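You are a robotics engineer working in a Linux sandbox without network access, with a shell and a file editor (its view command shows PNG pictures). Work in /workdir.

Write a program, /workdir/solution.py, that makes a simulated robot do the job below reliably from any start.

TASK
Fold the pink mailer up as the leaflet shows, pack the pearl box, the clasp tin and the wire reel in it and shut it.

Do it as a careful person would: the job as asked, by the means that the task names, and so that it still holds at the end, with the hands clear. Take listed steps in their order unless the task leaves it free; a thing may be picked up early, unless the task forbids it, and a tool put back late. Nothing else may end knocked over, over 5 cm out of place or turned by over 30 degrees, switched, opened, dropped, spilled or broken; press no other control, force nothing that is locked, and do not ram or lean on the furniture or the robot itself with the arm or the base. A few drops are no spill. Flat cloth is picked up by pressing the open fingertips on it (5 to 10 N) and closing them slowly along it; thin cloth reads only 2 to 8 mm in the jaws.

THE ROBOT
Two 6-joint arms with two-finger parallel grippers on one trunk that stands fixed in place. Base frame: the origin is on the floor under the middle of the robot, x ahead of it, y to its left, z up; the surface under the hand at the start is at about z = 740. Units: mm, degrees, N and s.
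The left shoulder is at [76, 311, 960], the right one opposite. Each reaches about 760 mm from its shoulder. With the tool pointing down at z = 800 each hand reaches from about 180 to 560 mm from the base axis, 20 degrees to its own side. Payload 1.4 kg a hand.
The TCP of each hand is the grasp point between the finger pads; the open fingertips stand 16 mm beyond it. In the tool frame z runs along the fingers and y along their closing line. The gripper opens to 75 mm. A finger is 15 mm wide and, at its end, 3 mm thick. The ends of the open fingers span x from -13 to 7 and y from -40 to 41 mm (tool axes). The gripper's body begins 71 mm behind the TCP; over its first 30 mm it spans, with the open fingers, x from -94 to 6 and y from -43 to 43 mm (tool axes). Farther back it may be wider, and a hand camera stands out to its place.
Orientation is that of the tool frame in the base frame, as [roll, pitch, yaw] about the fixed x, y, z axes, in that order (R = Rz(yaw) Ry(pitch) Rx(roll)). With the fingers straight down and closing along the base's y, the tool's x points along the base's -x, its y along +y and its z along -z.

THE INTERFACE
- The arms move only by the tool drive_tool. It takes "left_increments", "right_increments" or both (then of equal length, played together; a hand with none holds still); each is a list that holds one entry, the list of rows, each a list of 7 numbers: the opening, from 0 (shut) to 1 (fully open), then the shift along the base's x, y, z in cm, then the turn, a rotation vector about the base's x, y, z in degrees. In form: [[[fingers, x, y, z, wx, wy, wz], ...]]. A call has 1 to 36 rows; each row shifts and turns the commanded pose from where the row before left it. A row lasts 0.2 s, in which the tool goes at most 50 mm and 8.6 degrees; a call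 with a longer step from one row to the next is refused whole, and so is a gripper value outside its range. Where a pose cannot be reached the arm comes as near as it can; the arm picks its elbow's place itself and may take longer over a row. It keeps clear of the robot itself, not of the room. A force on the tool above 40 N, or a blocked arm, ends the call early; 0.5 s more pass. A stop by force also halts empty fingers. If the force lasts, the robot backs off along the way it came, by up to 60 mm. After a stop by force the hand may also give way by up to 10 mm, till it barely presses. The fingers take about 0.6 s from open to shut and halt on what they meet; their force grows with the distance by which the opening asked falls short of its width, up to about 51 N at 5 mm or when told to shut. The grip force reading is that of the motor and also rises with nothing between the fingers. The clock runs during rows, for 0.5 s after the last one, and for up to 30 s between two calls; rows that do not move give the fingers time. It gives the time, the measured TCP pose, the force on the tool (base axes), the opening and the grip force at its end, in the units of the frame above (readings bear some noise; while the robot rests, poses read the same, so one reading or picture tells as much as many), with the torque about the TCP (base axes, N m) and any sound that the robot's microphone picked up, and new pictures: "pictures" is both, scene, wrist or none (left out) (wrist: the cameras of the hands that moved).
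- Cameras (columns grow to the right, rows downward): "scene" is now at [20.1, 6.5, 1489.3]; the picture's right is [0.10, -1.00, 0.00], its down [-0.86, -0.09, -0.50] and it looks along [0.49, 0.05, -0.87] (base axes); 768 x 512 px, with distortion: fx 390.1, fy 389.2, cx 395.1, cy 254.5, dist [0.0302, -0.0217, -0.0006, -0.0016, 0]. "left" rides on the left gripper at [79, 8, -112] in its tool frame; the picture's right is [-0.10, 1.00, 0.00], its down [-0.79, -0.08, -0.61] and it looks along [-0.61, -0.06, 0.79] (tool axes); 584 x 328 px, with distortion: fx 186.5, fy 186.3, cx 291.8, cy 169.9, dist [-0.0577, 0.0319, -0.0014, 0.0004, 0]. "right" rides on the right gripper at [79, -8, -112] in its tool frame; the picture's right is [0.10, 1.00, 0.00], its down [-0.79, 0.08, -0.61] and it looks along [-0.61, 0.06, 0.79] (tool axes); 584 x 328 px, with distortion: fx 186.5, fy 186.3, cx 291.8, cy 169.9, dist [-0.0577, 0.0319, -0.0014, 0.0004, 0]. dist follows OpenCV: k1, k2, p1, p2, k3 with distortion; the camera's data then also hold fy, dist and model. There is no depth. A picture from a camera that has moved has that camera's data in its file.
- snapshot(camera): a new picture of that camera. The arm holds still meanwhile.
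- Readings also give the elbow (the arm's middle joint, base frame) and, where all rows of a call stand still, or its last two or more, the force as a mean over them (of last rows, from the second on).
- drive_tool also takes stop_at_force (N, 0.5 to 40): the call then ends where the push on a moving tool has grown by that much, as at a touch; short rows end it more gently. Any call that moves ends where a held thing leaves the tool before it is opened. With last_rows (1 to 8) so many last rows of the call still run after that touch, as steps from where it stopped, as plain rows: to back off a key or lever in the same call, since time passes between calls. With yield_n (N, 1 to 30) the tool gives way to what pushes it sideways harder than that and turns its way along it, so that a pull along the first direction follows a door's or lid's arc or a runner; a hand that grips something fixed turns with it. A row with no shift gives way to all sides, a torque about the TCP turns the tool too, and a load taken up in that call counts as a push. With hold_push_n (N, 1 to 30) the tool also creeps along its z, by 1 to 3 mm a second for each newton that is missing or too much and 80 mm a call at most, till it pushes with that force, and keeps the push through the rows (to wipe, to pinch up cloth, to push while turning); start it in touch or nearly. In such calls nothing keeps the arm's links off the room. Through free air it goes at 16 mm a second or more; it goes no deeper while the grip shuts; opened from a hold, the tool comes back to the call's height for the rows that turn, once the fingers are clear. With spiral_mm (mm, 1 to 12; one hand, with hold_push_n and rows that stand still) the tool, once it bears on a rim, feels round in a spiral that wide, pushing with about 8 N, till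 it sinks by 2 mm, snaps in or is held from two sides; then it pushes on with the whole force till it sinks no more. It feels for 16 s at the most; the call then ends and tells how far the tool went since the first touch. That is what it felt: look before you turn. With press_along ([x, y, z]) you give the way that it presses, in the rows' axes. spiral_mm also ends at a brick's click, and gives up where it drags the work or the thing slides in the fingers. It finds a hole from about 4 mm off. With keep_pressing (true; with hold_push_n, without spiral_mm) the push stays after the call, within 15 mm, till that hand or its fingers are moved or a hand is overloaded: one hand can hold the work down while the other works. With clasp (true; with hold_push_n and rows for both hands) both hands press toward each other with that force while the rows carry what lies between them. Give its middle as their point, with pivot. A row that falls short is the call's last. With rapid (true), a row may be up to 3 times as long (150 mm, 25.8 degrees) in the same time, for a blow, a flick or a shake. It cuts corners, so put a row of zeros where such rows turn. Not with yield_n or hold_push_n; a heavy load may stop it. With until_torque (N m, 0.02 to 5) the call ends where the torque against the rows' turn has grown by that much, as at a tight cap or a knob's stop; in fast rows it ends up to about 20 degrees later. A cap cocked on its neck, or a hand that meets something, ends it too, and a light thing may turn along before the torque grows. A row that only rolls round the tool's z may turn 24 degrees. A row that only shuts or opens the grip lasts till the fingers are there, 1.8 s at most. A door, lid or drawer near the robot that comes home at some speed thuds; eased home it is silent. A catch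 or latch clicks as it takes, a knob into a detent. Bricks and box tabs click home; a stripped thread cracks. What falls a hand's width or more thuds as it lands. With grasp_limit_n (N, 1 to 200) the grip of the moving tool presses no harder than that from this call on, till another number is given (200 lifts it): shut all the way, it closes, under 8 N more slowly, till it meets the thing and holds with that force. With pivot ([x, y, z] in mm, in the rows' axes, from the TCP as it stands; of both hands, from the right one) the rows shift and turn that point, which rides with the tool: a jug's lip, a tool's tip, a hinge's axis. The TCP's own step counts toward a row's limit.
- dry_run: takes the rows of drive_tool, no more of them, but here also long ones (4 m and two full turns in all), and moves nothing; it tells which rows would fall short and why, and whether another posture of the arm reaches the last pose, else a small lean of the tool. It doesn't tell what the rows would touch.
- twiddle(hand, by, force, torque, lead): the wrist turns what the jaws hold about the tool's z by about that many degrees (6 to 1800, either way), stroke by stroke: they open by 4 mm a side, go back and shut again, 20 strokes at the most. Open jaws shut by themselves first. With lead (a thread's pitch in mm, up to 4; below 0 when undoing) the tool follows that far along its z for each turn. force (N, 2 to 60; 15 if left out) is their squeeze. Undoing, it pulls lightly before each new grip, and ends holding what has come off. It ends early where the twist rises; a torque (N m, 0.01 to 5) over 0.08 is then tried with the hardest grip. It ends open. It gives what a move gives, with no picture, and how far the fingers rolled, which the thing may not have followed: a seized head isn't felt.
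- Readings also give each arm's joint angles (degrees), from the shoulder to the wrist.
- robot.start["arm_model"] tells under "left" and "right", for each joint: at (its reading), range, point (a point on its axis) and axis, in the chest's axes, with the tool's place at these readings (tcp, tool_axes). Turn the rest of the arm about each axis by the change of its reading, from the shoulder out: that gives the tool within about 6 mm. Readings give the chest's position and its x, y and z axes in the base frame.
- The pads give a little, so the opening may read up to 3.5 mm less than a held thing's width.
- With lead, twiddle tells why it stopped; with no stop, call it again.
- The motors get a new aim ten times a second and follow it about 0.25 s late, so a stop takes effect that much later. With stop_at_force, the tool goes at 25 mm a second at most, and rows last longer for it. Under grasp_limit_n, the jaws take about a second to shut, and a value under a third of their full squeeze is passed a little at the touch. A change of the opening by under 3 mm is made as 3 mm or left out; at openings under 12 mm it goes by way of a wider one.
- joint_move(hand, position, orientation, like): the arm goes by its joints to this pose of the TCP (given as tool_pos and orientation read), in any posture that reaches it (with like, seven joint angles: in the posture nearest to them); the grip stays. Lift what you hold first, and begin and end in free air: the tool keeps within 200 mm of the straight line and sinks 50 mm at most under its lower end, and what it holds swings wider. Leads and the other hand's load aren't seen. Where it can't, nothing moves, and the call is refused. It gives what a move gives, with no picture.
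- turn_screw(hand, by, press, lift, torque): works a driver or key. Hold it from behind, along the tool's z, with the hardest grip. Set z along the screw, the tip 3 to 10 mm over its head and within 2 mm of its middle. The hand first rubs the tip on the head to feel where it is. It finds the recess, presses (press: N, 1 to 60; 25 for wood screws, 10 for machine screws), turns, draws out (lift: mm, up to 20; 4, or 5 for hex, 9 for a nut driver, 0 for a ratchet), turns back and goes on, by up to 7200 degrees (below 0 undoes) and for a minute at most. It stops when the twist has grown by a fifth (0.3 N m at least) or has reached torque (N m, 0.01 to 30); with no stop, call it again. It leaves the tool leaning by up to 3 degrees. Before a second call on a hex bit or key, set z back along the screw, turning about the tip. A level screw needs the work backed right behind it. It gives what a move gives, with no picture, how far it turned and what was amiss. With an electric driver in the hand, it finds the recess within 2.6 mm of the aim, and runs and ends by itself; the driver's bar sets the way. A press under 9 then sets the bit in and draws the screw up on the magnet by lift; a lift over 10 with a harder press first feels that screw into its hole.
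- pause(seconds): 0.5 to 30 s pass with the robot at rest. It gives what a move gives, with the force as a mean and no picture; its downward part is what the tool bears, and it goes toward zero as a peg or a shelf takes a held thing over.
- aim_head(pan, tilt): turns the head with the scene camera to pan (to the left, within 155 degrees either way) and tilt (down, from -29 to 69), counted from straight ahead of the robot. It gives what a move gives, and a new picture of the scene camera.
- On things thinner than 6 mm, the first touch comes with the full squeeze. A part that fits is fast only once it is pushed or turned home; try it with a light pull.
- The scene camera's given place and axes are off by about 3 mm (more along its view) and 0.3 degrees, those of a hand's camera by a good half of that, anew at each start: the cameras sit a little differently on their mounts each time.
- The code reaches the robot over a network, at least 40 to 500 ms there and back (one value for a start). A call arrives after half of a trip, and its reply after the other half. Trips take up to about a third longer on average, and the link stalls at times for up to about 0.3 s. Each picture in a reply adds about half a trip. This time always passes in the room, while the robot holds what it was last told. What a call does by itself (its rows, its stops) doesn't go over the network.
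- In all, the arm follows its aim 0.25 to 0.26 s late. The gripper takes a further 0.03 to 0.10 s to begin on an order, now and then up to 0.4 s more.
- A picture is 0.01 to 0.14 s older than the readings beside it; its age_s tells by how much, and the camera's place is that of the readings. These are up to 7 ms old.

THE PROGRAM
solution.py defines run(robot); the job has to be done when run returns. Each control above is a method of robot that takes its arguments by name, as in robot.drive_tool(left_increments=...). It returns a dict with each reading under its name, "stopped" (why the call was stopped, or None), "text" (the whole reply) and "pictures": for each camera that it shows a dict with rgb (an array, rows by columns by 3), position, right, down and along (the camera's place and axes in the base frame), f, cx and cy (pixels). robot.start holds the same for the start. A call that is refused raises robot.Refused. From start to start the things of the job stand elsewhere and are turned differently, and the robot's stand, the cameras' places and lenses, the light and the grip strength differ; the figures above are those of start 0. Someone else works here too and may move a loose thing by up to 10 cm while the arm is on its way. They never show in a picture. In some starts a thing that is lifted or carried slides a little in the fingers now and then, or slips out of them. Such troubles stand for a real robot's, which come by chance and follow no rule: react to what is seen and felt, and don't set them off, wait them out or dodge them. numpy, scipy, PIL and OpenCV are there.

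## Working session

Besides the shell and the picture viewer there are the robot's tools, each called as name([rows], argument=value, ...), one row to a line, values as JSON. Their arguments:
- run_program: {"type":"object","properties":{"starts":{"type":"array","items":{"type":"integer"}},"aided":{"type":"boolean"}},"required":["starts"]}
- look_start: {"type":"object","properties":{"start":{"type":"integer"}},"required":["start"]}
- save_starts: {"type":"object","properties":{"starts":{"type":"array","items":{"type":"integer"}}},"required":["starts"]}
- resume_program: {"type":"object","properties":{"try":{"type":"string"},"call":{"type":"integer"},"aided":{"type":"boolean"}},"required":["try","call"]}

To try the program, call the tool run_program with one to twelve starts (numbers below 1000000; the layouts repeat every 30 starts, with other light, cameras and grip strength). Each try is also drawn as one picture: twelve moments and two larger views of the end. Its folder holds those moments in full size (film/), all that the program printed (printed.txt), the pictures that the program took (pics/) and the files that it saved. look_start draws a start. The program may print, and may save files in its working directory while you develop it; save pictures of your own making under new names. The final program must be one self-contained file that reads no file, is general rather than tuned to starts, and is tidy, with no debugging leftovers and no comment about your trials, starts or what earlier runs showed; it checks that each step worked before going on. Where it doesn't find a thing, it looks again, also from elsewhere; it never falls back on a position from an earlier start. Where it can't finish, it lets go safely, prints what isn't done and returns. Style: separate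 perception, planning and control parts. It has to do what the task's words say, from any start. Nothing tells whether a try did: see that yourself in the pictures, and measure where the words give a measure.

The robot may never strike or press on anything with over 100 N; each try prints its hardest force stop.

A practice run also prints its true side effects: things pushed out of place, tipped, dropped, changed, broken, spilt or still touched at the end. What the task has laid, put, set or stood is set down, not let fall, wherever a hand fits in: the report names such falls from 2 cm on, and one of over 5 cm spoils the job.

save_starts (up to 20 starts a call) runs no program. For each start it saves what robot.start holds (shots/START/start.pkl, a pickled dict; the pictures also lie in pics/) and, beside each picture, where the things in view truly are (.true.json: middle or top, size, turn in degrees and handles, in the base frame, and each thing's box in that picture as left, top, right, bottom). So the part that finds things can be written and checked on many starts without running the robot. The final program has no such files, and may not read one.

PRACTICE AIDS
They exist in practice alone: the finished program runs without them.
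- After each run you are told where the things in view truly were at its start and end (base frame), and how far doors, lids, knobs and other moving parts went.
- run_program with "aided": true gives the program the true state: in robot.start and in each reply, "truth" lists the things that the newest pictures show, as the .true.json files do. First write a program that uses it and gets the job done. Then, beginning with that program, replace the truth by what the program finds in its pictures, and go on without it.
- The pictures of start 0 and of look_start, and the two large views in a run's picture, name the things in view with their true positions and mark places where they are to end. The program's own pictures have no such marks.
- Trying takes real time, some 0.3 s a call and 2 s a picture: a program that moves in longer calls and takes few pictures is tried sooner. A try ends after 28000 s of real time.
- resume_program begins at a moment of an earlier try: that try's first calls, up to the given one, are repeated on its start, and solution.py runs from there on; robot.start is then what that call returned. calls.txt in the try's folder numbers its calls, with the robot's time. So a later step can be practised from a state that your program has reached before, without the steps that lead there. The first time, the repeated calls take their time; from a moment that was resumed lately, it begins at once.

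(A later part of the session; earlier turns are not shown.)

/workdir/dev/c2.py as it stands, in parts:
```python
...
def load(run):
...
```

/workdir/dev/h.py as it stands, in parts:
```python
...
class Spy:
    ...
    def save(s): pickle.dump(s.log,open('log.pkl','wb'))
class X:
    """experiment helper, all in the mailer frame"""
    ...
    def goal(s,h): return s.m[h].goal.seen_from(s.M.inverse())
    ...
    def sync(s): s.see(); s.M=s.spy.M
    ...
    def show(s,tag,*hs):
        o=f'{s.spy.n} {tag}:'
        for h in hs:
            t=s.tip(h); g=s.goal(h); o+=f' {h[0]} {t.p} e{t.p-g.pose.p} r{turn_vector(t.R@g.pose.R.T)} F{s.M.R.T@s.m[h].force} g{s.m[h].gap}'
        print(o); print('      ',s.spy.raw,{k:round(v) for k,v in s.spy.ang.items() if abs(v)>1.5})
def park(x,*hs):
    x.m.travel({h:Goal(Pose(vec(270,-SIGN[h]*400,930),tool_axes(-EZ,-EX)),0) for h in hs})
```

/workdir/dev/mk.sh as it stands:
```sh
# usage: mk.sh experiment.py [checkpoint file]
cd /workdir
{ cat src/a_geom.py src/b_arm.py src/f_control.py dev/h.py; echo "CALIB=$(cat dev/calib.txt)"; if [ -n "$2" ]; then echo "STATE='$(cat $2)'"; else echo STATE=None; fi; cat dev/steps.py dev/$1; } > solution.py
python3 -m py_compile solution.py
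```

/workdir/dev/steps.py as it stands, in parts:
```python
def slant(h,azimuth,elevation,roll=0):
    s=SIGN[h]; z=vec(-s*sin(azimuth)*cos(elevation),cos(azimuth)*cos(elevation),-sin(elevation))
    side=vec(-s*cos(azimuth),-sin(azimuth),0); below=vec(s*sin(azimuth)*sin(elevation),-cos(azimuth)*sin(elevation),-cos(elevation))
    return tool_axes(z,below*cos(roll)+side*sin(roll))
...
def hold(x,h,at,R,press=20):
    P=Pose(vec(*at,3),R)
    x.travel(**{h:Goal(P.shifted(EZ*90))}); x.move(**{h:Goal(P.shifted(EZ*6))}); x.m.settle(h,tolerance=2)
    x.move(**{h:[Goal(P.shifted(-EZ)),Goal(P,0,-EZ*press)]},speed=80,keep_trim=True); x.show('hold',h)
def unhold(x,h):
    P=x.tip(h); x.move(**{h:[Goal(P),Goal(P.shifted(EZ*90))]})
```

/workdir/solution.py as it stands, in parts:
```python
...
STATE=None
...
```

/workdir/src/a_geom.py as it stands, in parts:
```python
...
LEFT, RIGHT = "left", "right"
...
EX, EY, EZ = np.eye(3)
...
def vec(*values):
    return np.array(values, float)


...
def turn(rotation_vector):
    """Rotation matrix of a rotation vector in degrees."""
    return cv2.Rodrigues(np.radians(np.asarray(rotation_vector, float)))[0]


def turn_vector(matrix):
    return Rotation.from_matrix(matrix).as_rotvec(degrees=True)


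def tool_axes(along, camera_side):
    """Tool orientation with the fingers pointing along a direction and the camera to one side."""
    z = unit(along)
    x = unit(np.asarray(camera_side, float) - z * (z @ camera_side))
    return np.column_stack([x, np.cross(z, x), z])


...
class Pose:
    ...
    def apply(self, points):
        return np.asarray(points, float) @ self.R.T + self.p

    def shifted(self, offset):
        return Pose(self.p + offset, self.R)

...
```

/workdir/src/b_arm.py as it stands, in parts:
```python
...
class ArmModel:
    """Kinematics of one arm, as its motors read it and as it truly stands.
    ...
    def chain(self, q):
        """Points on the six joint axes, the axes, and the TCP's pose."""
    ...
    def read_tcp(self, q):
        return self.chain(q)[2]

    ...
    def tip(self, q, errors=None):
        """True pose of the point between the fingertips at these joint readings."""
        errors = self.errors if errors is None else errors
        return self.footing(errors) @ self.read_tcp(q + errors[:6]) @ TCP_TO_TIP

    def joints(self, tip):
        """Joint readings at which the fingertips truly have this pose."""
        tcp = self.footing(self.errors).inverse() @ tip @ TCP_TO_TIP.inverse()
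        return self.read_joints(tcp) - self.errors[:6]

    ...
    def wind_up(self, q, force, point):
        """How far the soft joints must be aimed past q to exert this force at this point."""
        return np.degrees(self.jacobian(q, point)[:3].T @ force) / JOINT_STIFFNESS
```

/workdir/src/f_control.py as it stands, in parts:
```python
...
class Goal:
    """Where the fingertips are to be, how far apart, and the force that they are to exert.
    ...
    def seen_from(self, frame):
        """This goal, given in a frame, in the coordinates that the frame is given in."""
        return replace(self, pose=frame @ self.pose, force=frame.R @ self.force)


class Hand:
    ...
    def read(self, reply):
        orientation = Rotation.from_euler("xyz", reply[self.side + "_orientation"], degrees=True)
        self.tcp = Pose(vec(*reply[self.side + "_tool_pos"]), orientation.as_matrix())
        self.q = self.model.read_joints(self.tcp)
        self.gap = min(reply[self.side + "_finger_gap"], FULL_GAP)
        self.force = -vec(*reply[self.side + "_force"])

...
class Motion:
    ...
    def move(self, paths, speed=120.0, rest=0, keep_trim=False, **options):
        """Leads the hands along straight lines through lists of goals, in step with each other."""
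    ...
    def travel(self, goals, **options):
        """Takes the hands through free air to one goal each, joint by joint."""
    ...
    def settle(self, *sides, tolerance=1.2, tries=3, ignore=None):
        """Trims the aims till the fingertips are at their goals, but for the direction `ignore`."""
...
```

run_program(starts=[8], aided=true)

```text
start 8: the program ran to its end; ended at 97 s after 39 calls; force stops 1, the hardest at 44 N; side effects: none; picture: runs/016_start8/film.png
truly, at the start (base frame, mm): pink mailer middle [394.0, -21.0, 741.0], turned -88.0 degrees; pearl box middle [666.0, 266.0, 748.0], turned 91.0 degrees; pink mailer inside top [398.0, -21.0, 743.0], turned -88.0 degrees; clasp tin middle [423.0, 296.0, 748.0], turned 148.0 degrees; wire reel middle [491.0, -398.0, 748.0], turned 29.0 degrees; pink mailer right wall top middle [400.0, -186.0, 741.0], turned to 0.0 degrees (shut 90.0, open 0.0); pink mailer right outer wall middle [399.0, -151.0, 741.0], turned to -0.0 degrees (shut 90.0, open 0.0); pink mailer right front ear middle [312.0, -144.0, 741.0], turned to -0.0 degrees (shut 90.0, open 0.0); pink mailer right inner wall middle [402.0, -220.0, 741.0], turned to 0.0 degrees (shut 90.0, open 0.0); pink mailer left front ear middle [303.0, 95.0, 741.0], turned to -0.0 degrees (shut 90.0, open 0.0); pink mailer left outer wall middle [389.0, 109.0, 741.0], turned to -0.0 degrees (shut 90.0, open 0.0); pink mailer left wall top middle [387.0, 144.0, 741.0], turned to 0.0 degrees (shut 90.0, open 0.0); pink mailer right back ear middle [485.0, -138.0, 741.0], turned to 0.0 degrees (shut 90.0, open 0.0); pink mailer left inner wall middle [386.0, 178.0, 741.0], turned to 0.0 degrees (shut 90.0, open 0.0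); pink mailer front wall middle [306.0, -25.0, 741.0], turned to 0.0 degrees (shut 90.0, open 0.0); pink mailer left back ear middle [476.0, 102.0, 741.0], turned to 0.0 degrees (shut 90.0, open 0.0)
truly, at the end (base frame, mm): pink mailer middle [393.0, -20.0, 742.0], turned -83.0 degrees; pearl box middle [666.0, 266.0, 748.0], turned 91.0 degrees; pink mailer inside top [397.0, -19.0, 743.0], turned -83.0 degrees; clasp tin middle [423.0, 296.0, 748.0], turned 148.0 degrees; wire reel middle [491.0, -398.0, 748.0], turned 29.0 degrees; pink mailer right inner wall middle [416.0, -217.0, 742.0], turned to 0.4 degrees (shut 90.0, open 0.0); pink mailer left inner wall middle [371.0, 177.0, 750.0], turned to 16.1 degrees (shut 90.0, open 0.0); pink mailer right front ear middle [322.0, -149.0, 749.0], turned to 0.1 degrees (shut 90.0, open 0.0); pink mailer right wall top middle [412.0, -183.0, 742.0], turned to -0.4 degrees (shut 90.0, open 0.0); pink mailer left wall top middle [374.0, 144.0, 742.0], turned to -0.9 degrees (shut 90.0, open 0.0); pink mailer right outer wall middle [408.0, -149.0, 742.0], turned to 0.4 degrees (shut 90.0, open 0.0); pink mailer left front ear middle [295.0, 90.0, 749.0], turned to 0.0 degrees (shut 90.0, open 0.0); pink mailer left outer wall middle [378.0, 110.0, 742.0], turned to 0.1 degrees (shut 90.0, open 0.0); pink mailer right back ear middle [493.0, -129.0, 742.0], turned to 0.1 degrees (shut 90.0, open 0.0); pink mailer left back ear middle [466.0, 109.0, 742.0], turned to 0.1 degrees (shut 90.0, open 0.0); pink mailer front wall middle [307.0, -30.0, 750.0], turned to 15.1 degrees (shut 90.0, open 0.0)
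truly, parts that move: pink mailer right wall top turns from 90 (shut) to 0 (open) degrees: 0 at the start, -0.7 to 0 on the way, -0.4 at the end; pink mailer right outer wall turns from 90 (shut) to 0 (open) degrees: -0 at the start, -0 to 0.7 on the way, 0.4 at the end; pink mailer right front ear turns from 90 (shut) to 0 (open) degrees: -0 at the start, -0 to 0.1 on the way, 0.1 at the end; pink mailer right inner wall turns from 90 (shut) to 0 (open) degrees: 0 at the start, 0 to 0.8 on the way, 0.4 at the end; pink mailer left front ear turns from 90 (shut) to 0 (open) degrees: -0 at the start, -0 to -0 on the way, 0 at the end; pink mailer left outer wall turns from 90 (shut) to 0 (open) degrees: -0 at the start, -0.1 to 0.3 on the way, 0.1 at the end; pink mailer left wall top turns from 90 (shut) to 0 (open) degrees: 0 at the start, -0.9 to 0.4 on the way, -0.9 at the end; pink mailer right back ear turns from 90 (shut) to 0 (open) degrees: 0 at the start, 0 to 0.1 on the way, 0.1 at the end
): the arm was blocked; the commanded pose is now the measured one
8 lift 10.1: r [119.2 193.6   9.4] e[0. 0. 0.] r[0. 0. 0.] F[ 0.2  0.9 -0.2] g0.0
       ([391.0, -15.0, 742.0], -84.0, 0) {}
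9 off: r [103.9 186.   46.7] e[-12.1  -4.  -13.3] r[-0.9  2.8  2.3] F[ 0.1  1.7 -1.4] g7.9
       ([391.0, -14.0, 741.0], -84.0, 0) {}
16 touch: r [201.5  -0.1  -2. ] e[-1.  -0.1 -2. ] r[-0.2 -2.4  1.6] F[  8.2   3.6 -33. ] g67.8
       ([393.0, -21.0, 742.0], -83.0, 0) {}
17 shut 6.6: r [210.5   0.6  -2.1] e[ 8.   0.6 -2.1] r[-0.3 -3.3  0.8] F[  3.6   1.3 -31.2] g45.3
       ([393.0, -21.0, 742.0], -83.0, 0) {}
18 lift 44.7: r [184.7   4.6   2.7] e[-19.8   4.  -12.6] r[0.  4.3 1.9] F[  1.    1.4 -23. ] g0.0
       ([393.0, -22.0, 742.0], -83.0, 0) {}
19 off: r [191.2  -1.4  48.7] e[-11.3  -1.4 -11.3] r[-0.4  3.3  1. ] F[ 0.9 -0.8  1.2] g7.9
       ([392.0, -23.0, 742.0], -83.0, 0) {}
26 touch: r [ 50.2 -93.1   0. ] e[ 0.2 -1.6  0. ] r[-1.1  1.1  0.3] F[ -0.6  -3.  -22.3] g69.5
       ([393.0, -25.0, 742.0], -83.0, 0) {}
27 shut 5.5: r [ 50.3 -92.9  -0.2] e[ 0.3 -1.4 -0.2] r[-0.9  1.1  0.2] F[ -0.2  -1.5 -22.9] g60.3
       ([390.0, -25.0, 742.0], -83.0, 0) {}
28 lift 7.7: r [ 54.1 -83.4  23.5] e[3.8 2.3 1.8] r[-0.4 -1.4  2.2] F[ -6.2  14.7 -25. ] g59.4
       ([390.0, -25.0, 741.0], -83.0, 0) {'front': 41}
   MARGIN right [ 54.1 -83.4  27.5] [ 39.2  65.3  61.4  86.3  73.  -64.5]
   MARGIN right [ 54.1 -93.4  53.5] [ 39.8  60.2  65.3  87.4  72.6 -64. ]
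   ! 29 stopped in row 2 (right hand): the force on the tool passed its limit at 44 N (the readings are from after the stop); the commanded pose is now the measured one
29 off: r [ 51.  -83.6  27.9] e[0. 0. 0.] r[0. 0. 0.] F[ 3.  -5.1 -2.5] g67.3
       ([395.0, -23.0, 742.0], -83.0, 0) {'front': 15}
34 touch: l [-206.3   -3.3   -0.3] e[-3.8 -3.3 -0.3] r[-1.2  1.9  0.3] F[ -0.9   0.3 -25.6] g68.4
       ([394.0, -23.0, 742.0], -83.0, 0) {'front': 15}
35 shut 8.9: l [-205.    -2.7    1.1] e[-2.5 -2.7  1.1] r[-1.1  1.4  0.4] F[ -0.2   0.5 -25.6] g59.0
       ([393.0, -20.0, 742.0], -83.0, 0) {'front': 15}
36 lift 10.8: l [-193.4   -1.7   24.8] e[3.9 1.  1.3] r[-0.3 -1.3  0.5] F[  5.    0.4 -25.8] g57.2
       ([393.0, -20.0, 742.0], -83.0, 0) {'innerL': 41, 'front': 15}
37 off: l [-201.9   -0.9   59.4] e[ 0.6 -0.9 -0.6] r[-0.6  0.6  0.3] F[-2.6 -2.7  0.5] g65.1
       ([393.0, -20.0, 742.0], -83.0, 0) {'innerL': 16, 'front': 15}
39 end:
       ([393.0, -20.0, 742.0], -83.0, 0) {'innerL': 16, 'front': 15}
CKPT pinched 39
```

```bash
cd /workdir; cat $(ls -d runs/* | tail -1)/printed.txt | cut -c1-220
```

```text
   ! 6 stopped in row 7 (right hand): the arm was blocked (hand on something outside); the commanded pose is now the measured one
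6 touch: r [115.3 192.4   6.8] e[0. 0. 0.] r[0. 0. 0.] F[-0.6  2.4 -0.8] g57.6
       ([394.0, -21.0, 742.0], -88.0, 0) {}
7 shut 10.7: r [117.9 192.5   6.9] e[2.6 0.1 0.1] r[-0.5 -0.6 -0.2] F[-0.2 -0.2 -2. ] g0.0
       ([391.0, -15.0, 742.0], -84.0, 0) {}
   ! 8 stopped in row 13 (right hand): the arm was blocked; the commanded pose is now the measured one
8 lift 10.1: r [119.2 193.6   9.4] e[0. 0. 0.] r[0. 0. 0.] F[ 0.2  0.9 -0.2] g0.0
       ([391.0, -15.0, 742.0], -84.0, 0) {}
9 off: r [103.9 186.   46.7] e[-12.1  -4.  -13.3] r[-0.9  2.8  2.3] F[ 0.1  1.7 -1.4] g7.9
       ([391.0, -14.0, 741.0], -84.0, 0) {}
16 touch: r [201.5  -0.1  -2. ] e[-1.  -0.1 -2. ] r[-0.2 -2.4  1.6] F[  8.2   3.6 -33. ] g67.8
       ([393.0, -21.0, 742.0], -83.0, 0) {}
17 shut 6.6: r [210.5   0.6  -2.1] e[ 8.   0.6 -2.1] r[-0.3 -3.3  0.8] F[  3.6   1.3 -31.2] g45.3
       ([393.0, -21.0, 742.0], -83.0, 0) {}
18 lift 44.7: r [184.7   4.6   2.7] e[-19.8   4.  -12.6] r[0.  4.3 1.9] F[  1.    1.4 -23. ] g0.0
       ([393.0, -22.0, 742.0], -83.0, 0) {}
19 off: r [191.2  -1.4  48.7] e[-11.3  -1.4 -11.3] r[-0.4  3.3  1. ] F[ 0.9 -0.8  1.2] g7.9
       ([392.0, -23.0, 742.0], -83.0, 0) {}
26 touch: r [ 50.2 -93.1   0. ] e[ 0.2 -1.6  0. ] r[-1.1  1.1  0.3] F[ -0.6  -3.  -22.3] g69.5
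       ([393.0, -25.0, 742.0], -83.0, 0) {}
27 shut 5.5: r [ 50.3 -92.9  -0.2] e[ 0.3 -1.4 -0.2] r[-0.9  1.1  0.2] F[ -0.2  -1.5 -22.9] g60.3
       ([390.0, -25.0, 742.0], -83.0, 0) {}
28 lift 7.7: r [ 54.1 -83.4  23.5] e[3.8 2.3 1.8] r[-0.4 -1.4  2.2] F[ -6.2  14.7 -25. ] g59.4
       ([390.0, -25.0, 741.0], -83.0, 0) {'front': 41}
   MARGIN right [ 54.1 -83.4  27.5] [ 39.2  65.3  61.4  86.3  73.  -64.5]
   MARGIN right [ 54.1 -93.4  53.5] [ 39.8  60.2  65.3  87.4  72.6 -64. ]
   ! 29 stopped in row 2 (right hand): the force on the tool passed its limit at 44 N (the readings are from after the stop); the commanded pose is now the measured one
29 off: r [ 51.  -83.6  27.9] e[0. 0. 0.] r[0. 0. 0.] F[ 3.  -5.1 -2.5] g67.3
       ([395.0, -23.0, 742.0], -83.0, 0) {'front': 15}
34 touch: l [-206.3   -3.3   -0.3] e[-3.8 -3.3 -0.3] r[-1.2  1.9  0.3] F[ -0.9   0.3 -25.6] g68.4
       ([394.0, -23.0, 742.0], -83.0, 0) {'front': 15}
35 shut 8.9: l [-205.    -2.7    1.1] e[-2.5 -2.7  1.1] r[-1.1  1.4  0.4] F[ -0.2   0.5 -25.6] g59.0
       ([393.0, -20.0, 742.0], -83.0, 0) {'front': 15}
36 lift 10.8: l [-193.4   -1.7   24.8] e[3.9 1.  1.3] r[-0.3 -1.3  0.5] F[  5.    0.4 -25.8] g57.2
       ([393.0, -20.0, 742.0], -83.0, 0) {'innerL': 41, 'front': 15}
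37 off: l [-201.9   -0.9   59.4] e[ 0.6 -0.9 -0.6] r[-0.6  0.6  0.3] F[-2.6 -2.7  0.5] g65.1
       ([393.0, -20.0, 742.0], -83.0, 0) {'innerL': 16, 'front': 15}
39 end:
       ([393.0, -20.0, 742.0], -83.0, 0) {'innerL': 16, 'front': 15}
CKPT pinched 39
```

```bash
cd /workdir; cat > dev/off.py <<'E'
exec(''.join(open('/workdir/src/'+f).read() for f in ('a_geom.py','b_arm.py','f_control.py'))+open('/workdir/dev/h.py').read()+open('/workdir/dev/steps.py').read())
def MM(cx=400,cy=0,yaw=-90): return Pose(vec(cx,cy,740),turn(EZ*yaw))
def info(h,g,M=MM(),tag=''):
    m=ArmModel(h); w=g.seen_from(M); q=m.joints(w.pose); d=1.06*m.wind_up(q,w.force,w.pose.apply(w.contact)); a,b=m.read_tcp(q),m.read_tcp(q+d)
    print(tag,'q',q,'wind',d,'dist %.0f ang %.0f'%(np.linalg.norm(a.p-b.p),np.linalg.norm(turn_vector(a.R@b.R.T))),'knuckle',m.chain(q)[0][4],'W',m.chain(q)[0][3])
E
cat > dev/t.py <<'E'
exec(open('/workdir/dev/off.py').read())
M=MM(394,-21,-88)
info(RIGHT,Goal(Pose(vec(116,190,0),slant(RIGHT,0,52)),0,-EZ*22),M,'wing')
info(RIGHT,Goal(Pose(vec(200,0,0),slant(RIGHT,0,70)),0,-EZ*33),M,'inner33')
info(RIGHT,Goal(Pose(vec(50,-90,0),tool_axes(-EZ,EX)),0,-EZ*22),M,'front')
info(RIGHT,Goal(Pose(vec(50,-83,22),turn(-EX*39)@tool_axes(-EZ,EX)),0,-EZ*22+EY*4,vec(0,-30,0)),M,'front42')
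info(LEFT,Goal(Pose(vec(-193,0,24),turn(EY*41)@slant(LEFT,0,70)),0,-EZ*22+EX*4,vec(0,30,0)),M,'left44')
E
python3 dev/t.py; python3 - <<'E'
import pickle
L=pickle.load(open('/workdir/runs/016_start8/log.pkl','rb'))
for l in L[4:10]: r=l['r']; print(l['n'],r['time_s'],r['right_tool_pos'],r['right_orientation'],r['right_force'],r['right_joint angles'],r['stopped'])
print(L[5]['r']['text'])
E
```

```text
wing q [ 20.2  53.7  85.1   4.6 101.1  14.5] wind [ 0.   8.9  5.4 15.3 -2.5 -0. ] dist 178 ang 30 knuckle [ 513.6 -132.9  911.8] W [ 472.2 -148.1  971.3]
inner33 q [ 13.6  28.9 125.4   6.   94.   11. ] wind [ 0.   8.3  5.1  8.4 -0.7 -0. ] dist 121 ang 22 knuckle [ 383.4 -221.5  926.4] W [ 359.2 -227.4  996.1]
front q [ 48.2  38.  109.   33.   90.  -43.8] wind [ 0.   5.2  2.5 -4.6 -4.4 -0. ] dist 45 ang 5 knuckle [304.2 -26.9 921.2] W [304.2 -26.9 995.2]
front42 q [ 37.2  68.2  57.4  87.9  68.7 -61.3] wind [ -0.7   5.1   0.8 -23.4   4.   -4.9] dist 108 ang 20 knuckle [425.1 -22.7 902.8] W [457.6   2.  964.5]
left44 q [ 38.6  48.8  93.3  49.2 133.7  37.6] wind [  1.    4.7   1.  -15.8 -18.    5.9] dist 98 ang 23 knuckle [373.9  49.  904.7] W [385.3  40.  977.2]
5 10.8 [578.1, -125.7, 768.6] [173.6, 40.5, 176.2] [-0.7, 0.0, 1.0] [20.0, 49.8, 0.0, 90.6, -0.5, 99.1, 18.1] None
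6 13.4 [580.2, -124.4, 768.6] [174.2, 41.2, 176.7] [-2.4, -0.7, 0.8] [20.2, 50.1, 0.0, 90.4, -1.1, 99.7, 17.7] stopped in row 7 (right hand): the arm was blocked (hand on something outside); the commanded pose is now the measured one
7 18.3 [580.5, -126.7, 768.6] [175.0, 40.8, 177.0] [0.2, -0.2, 2.0] [20.1, 50.3, 0.0, 89.7, 0.0, 100.1, 17.6] None
8 22.1 [578.5, -116.1, 765.4] [-131.7, 30.3, -152.9] [-0.9, 0.2, 0.2] [32.7, 70.0, 0.0, 57.1, 28.6, 140.9, 7.7] stopped in row 13 (right hand): the arm was blocked; the commanded pose is now the measured one
9 25.3 [574.5, -114.7, 809.6] [174.1, 39.6, 178.6] [-1.7, 0.0, 1.4] [21.0, 45.2, 0.0, 87.9, 7.6, 98.4, 17.2] NoneTraceback (most recent call last):
  File "<stdin>", line 3, in <module>
KeyError: 'time_s'
```

```bash
cd /workdir; cat > dev/e8.py <<'E'
def run(robot):
    x=X(robot,8,STATE)
    try:
        park(x,LEFT,RIGHT); x.sync()
        h=RIGHT; R=tool_axes(-EZ,-EY)
        hold(x,h,(0,0),R,12); P=x.goal(h).pose
        for f in range(2,13,1):
            x.move(right=Goal(P,0,-EZ*12+EX*f),keep_trim=True,pictures='wrist'); x.show(f'f={f}',h)
            if abs(x.tip(h).p[0])>15: break
        unhold(x,h); park(x,RIGHT); x.sync()
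        hold(x,LEFT,(-30,0),slant(LEFT,60,60),15); x.sync()
        P=Pose(vec(200,-64,-1),R); x.travel(right=Goal(P.shifted(EZ*40))); x.move(right=Goal(P.shifted(EZ*6))); x.m.settle(h); x.move(right=Goal(P,0,-EZ*1.5),keep_trim=True)
        P=P.shifted(EY*9)
        for f in range(1,11,1):
            x.move(right=Goal(P,0,-EZ*1.5+EY*f),keep_trim=True,pictures='wrist'); x.show(f'f={f}',h)
            if x.tip(h).p[1]>-35: break
        unhold(x,h); unhold(x,LEFT)
    finally: x.spy.save()
E
sh dev/mk.sh e8.py
cat > dev/last.sh <<'E'
cd /workdir; cat $(ls -d runs/* | tail -1)/printed.txt | cut -c1-${1:-220}
E
```

```text
(no output)
```

run_program(starts=[8], aided=true)

```text
start 8: the program ran to its end; ended at 54 s after 34 calls; force stops 0; side effects: none; picture: runs/017_start8/film.png
truly, at the start (base frame, mm): pink mailer middle [394.0, -21.0, 741.0], turned -88.0 degrees; pearl box middle [666.0, 266.0, 748.0], turned 91.0 degrees; pink mailer inside top [398.0, -21.0, 743.0], turned -88.0 degrees; clasp tin middle [423.0, 296.0, 748.0], turned 148.0 degrees; wire reel middle [491.0, -398.0, 748.0], turned 29.0 degrees; pink mailer right wall top middle [400.0, -186.0, 741.0], turned to 0.0 degrees (shut 90.0, open 0.0); pink mailer right outer wall middle [399.0, -151.0, 741.0], turned to -0.0 degrees (shut 90.0, open 0.0); pink mailer right front ear middle [312.0, -144.0, 741.0], turned to -0.0 degrees (shut 90.0, open 0.0); pink mailer right inner wall middle [402.0, -220.0, 741.0], turned to 0.0 degrees (shut 90.0, open 0.0); pink mailer left front ear middle [303.0, 95.0, 741.0], turned to -0.0 degrees (shut 90.0, open 0.0); pink mailer left outer wall middle [389.0, 109.0, 741.0], turned to -0.0 degrees (shut 90.0, open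 0.0); pink mailer left wall top middle [387.0, 144.0, 741.0], turned to 0.0 degrees (shut 90.0, open 0.0); pink mailer right back ear middle [485.0, -138.0, 741.0], turned to 0.0 degrees (shut 90.0, open 0.0); pink mailer left inner wall middle [386.0, 178.0, 741.0], turned to 0.0 degrees (shut 90.0, open 0.0); pink mailer front wall middle [306.0, -25.0, 741.0], turned to 0.0 degrees (shut 90.0, open 0.0); pink mailer left back ear middle [476.0, 102.0, 741.0], turned to 0.0 degrees (shut 90.0, open 0.0)
truly, at the end (base frame, mm): pink mailer middle [409.0, -35.0, 741.0], turned -74.0 degrees; pearl box middle [666.0, 266.0, 748.0], turned 91.0 degrees; pink mailer inside top [413.0, -34.0, 743.0], turned -74.0 degrees; clasp tin middle [423.0, 296.0, 748.0], turned 148.0 degrees; wire reel middle [491.0, -398.0, 748.0], turned 29.0 degrees; pink mailer right front ear middle [358.0, -174.0, 742.0], turned to 0.0 degrees (shut 90.0, open 0.0); pink mailer right inner wall middle [463.0, -227.0, 742.0], turned to 0.0 degrees (shut 90.0, open 0.0); pink mailer right wall top middle [454.0, -194.0, 742.0], turned to -0.0 degrees (shut 90.0, open 0.0); pink mailer front wall middle [325.0, -59.0, 742.0], turned to 0.2 degrees (shut 90.0, open 0.0); pink mailer left outer wall middle [374.0, 90.0, 742.0], turned to 0.1 degrees (shut 90.0, open 0.0); pink mailer right outer wall middle [444.0, -161.0, 742.0], turned to 0.0 degrees (shut 90.0, open 0.0); pink mailer back wall middle [494.0, -12.0, 742.0], turned to 0.0 degrees (shut 90.0, open 0.0); pink mailer left front ear middle [293.0, 57.0, 742.0], turned to 0.1 degrees (shut 90.0, open 0.0); pink mailer left back ear middle [460.0, 104.0, 742.0], turned to 0.1 degrees (shut 90.0, open 0.0); pink mailer left wall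 top middle [365.0, 123.0, 742.0], turned to 0.0 degrees (shut 90.0, open 0.0); pink mailer left inner wall middle [355.0, 156.0, 742.0], turned to 0.0 degrees (shut 90.0, open 0.0)
truly, parts that move: pink mailer right wall top turns from 90 (shut) to 0 (open) degrees: 0 at the start, -0.1 to 0 on the way, -0 at the end; pink mailer right outer wall turns from 90 (shut) to 0 (open) degrees: -0 at the start, -0 to 0.2 on the way, 0 at the end; pink mailer right front ear turns from 90 (shut) to 0 (open) degrees: -0 at the start, -0 to -0 on the way, 0 at the end; pink mailer right inner wall turns from 90 (shut) to 0 (open) degrees: 0 at the start, 0 to 0.1 on the way, 0 at the end; pink mailer left front ear turns from 90 (shut) to 0 (open) degrees: -0 at the start, -0 to 0.1 on the way, 0.1 at the end; pink mailer left outer wall turns from 90 (shut) to 0 (open) degrees: -0 at the start, -0 to 0.1 on the way, 0.1 at the end; pink mailer left wall top turns from 90 (shut) to 0 (open) degrees: 0 at the start, 0 to 0 on the way, 0 at the end; pink mailer right back ear turns from 90 (shut) to 0 (open) degrees: 0 at the start, 0 to 0 on the way, 0 at the end
 3.1] e[-1.4 -0.2  0.1] r[ 0.1  0.2 -0.2] F[  1.5  -2.4 -14.4] g0.0
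       ([394.0, -21.0, 741.0], -88.0, 0) {}
6 f=2: r [ 0.  -0.   2.7] e[ 0.  -0.  -0.3] r[-0.3  0.  -0.2] F[  1.4  -0.  -12.5] g0.0
       ([394.0, -21.0, 741.0], -88.0, 0) {}
7 f=3: r [-0.4  0.3  2.9] e[-0.4  0.3 -0.1] r[-0.  -0.  -0.1] F[  4.4  -2.5 -13.6] g0.0
       ([394.0, -21.0, 741.0], -88.0, 0) {}
8 f=4: r [-0.2 -0.   2.8] e[-0.2 -0.  -0.2] r[-0.  -0.  -0.1] F[  4.4  -1.2 -13.8] g0.0
       ([394.0, -21.0, 741.0], -88.0, 0) {}
9 f=5: r [ 0.6 -0.5  3.4] e[ 0.6 -0.5  0.4] r[-0.1 -0.2 -0.1] F[  7.1  -2.6 -13.6] g0.0
       ([394.0, -21.0, 741.0], -88.0, 0) {}
10 f=6: r [ 2.3 -0.7  2.8] e[ 2.3 -0.7 -0.2] r[-0.1 -0.6 -0.1] F[  3.7   2.7 -13. ] g0.0
       ([394.0, -23.0, 741.0], -88.0, 0) {}
11 f=7: r [8.5 0.1 3.1] e[8.5 0.1 0.1] r[ 0.1 -1.5 -0.1] F[  6.3  -2.  -12.5] g0.0
       ([395.0, -28.0, 741.0], -87.0, 0) {}
12 f=8: r [13.4  0.2  2.8] e[13.4  0.2 -0.2] r[ 0.1 -2.6 -0. ] F[  4.3  -1.1 -12.2] g0.0
       ([395.0, -33.0, 741.0], -87.0, 0) {}
13 f=9: r [20.4  0.6  3.2] e[20.4  0.6  0.2] r[ 0.1 -4.   0.3] F[  7.1  -4.  -13.1] g0.0
       ([395.0, -39.0, 741.0], -87.0, 0) {}
19 hold: l [-30.   -0.4   5.1] e[ 0.  -0.4  2.1] r[ 0.1 -0.4  0.1] F[  0.9   2.  -21.5] g0.0
       ([395.0, -40.0, 741.0], -87.0, 0) {}
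24 f=1: r [200.6 -65.5   1.5] e[  0.6 -10.5   2.5] r[-2.  -0.3 -0.2] F[-0.1  0.2 -2.5] g0.0
       ([395.0, -40.0, 741.0], -87.0, 0) {}
25 f=2: r [200.7 -65.8   1.5] e[  0.7 -10.8   2.5] r[-2.  -0.1 -0.3] F[-0.2  3.  -3.6] g0.0
       ([395.0, -40.0, 741.0], -87.0, 0) {}
26 f=3: r [200.9 -66.2   1.3] e[  0.9 -11.2   2.3] r[-2.1 -0.4 -0.2] F[ 0.1  5.6 -5.2] g0.0
       ([395.0, -40.0, 741.0], -87.0, 0) {}
27 f=4: r [199.5 -58.3   2. ] e[-0.5 -3.3  3. ] r[-0.9 -0.4  0. ] F[-0.3  2.3 -4.2] g0.0
       ([396.0, -40.0, 741.0], -86.0, 0) {}
28 f=5: r [200.8 -58.    1.6] e[ 0.8 -3.   2.6] r[-0.8 -0.2 -0.2] F[ 0.7  3.5 -5.7] g0.0
       ([396.0, -40.0, 741.0], -86.0, 0) {}
29 f=6: r [200.5 -54.5   1.4] e[0.5 0.5 2.4] r[ 0.1 -0.3  0. ] F[-0.8  7.5 -2.7] g0.0
       ([397.0, -39.0, 741.0], -85.0, 0) {}
30 f=7: r [201.5 -47.1   1.2] e[1.5 7.9 2.2] r[ 1.8 -0.4 -0.1] F[-0.   4.9 -5.1] g0.0
       ([399.0, -39.0, 741.0], -84.0, 0) {}
31 f=8: r [201.4 -46.9   0.8] e[1.4 8.1 1.8] r[ 1.7 -0.5 -0.1] F[-1.5 11.5 -5.1] g0.0
       ([399.0, -39.0, 741.0], -84.0, 0) {}
32 f=9: r [201.9 -34.8   1.6] e[ 1.9 20.2  2.6] r[ 3.9 -0.1  0. ] F[-0.8  7.4 -1.8] g0.0
       ([402.0, -38.0, 742.0], -81.0, 0) {}
```

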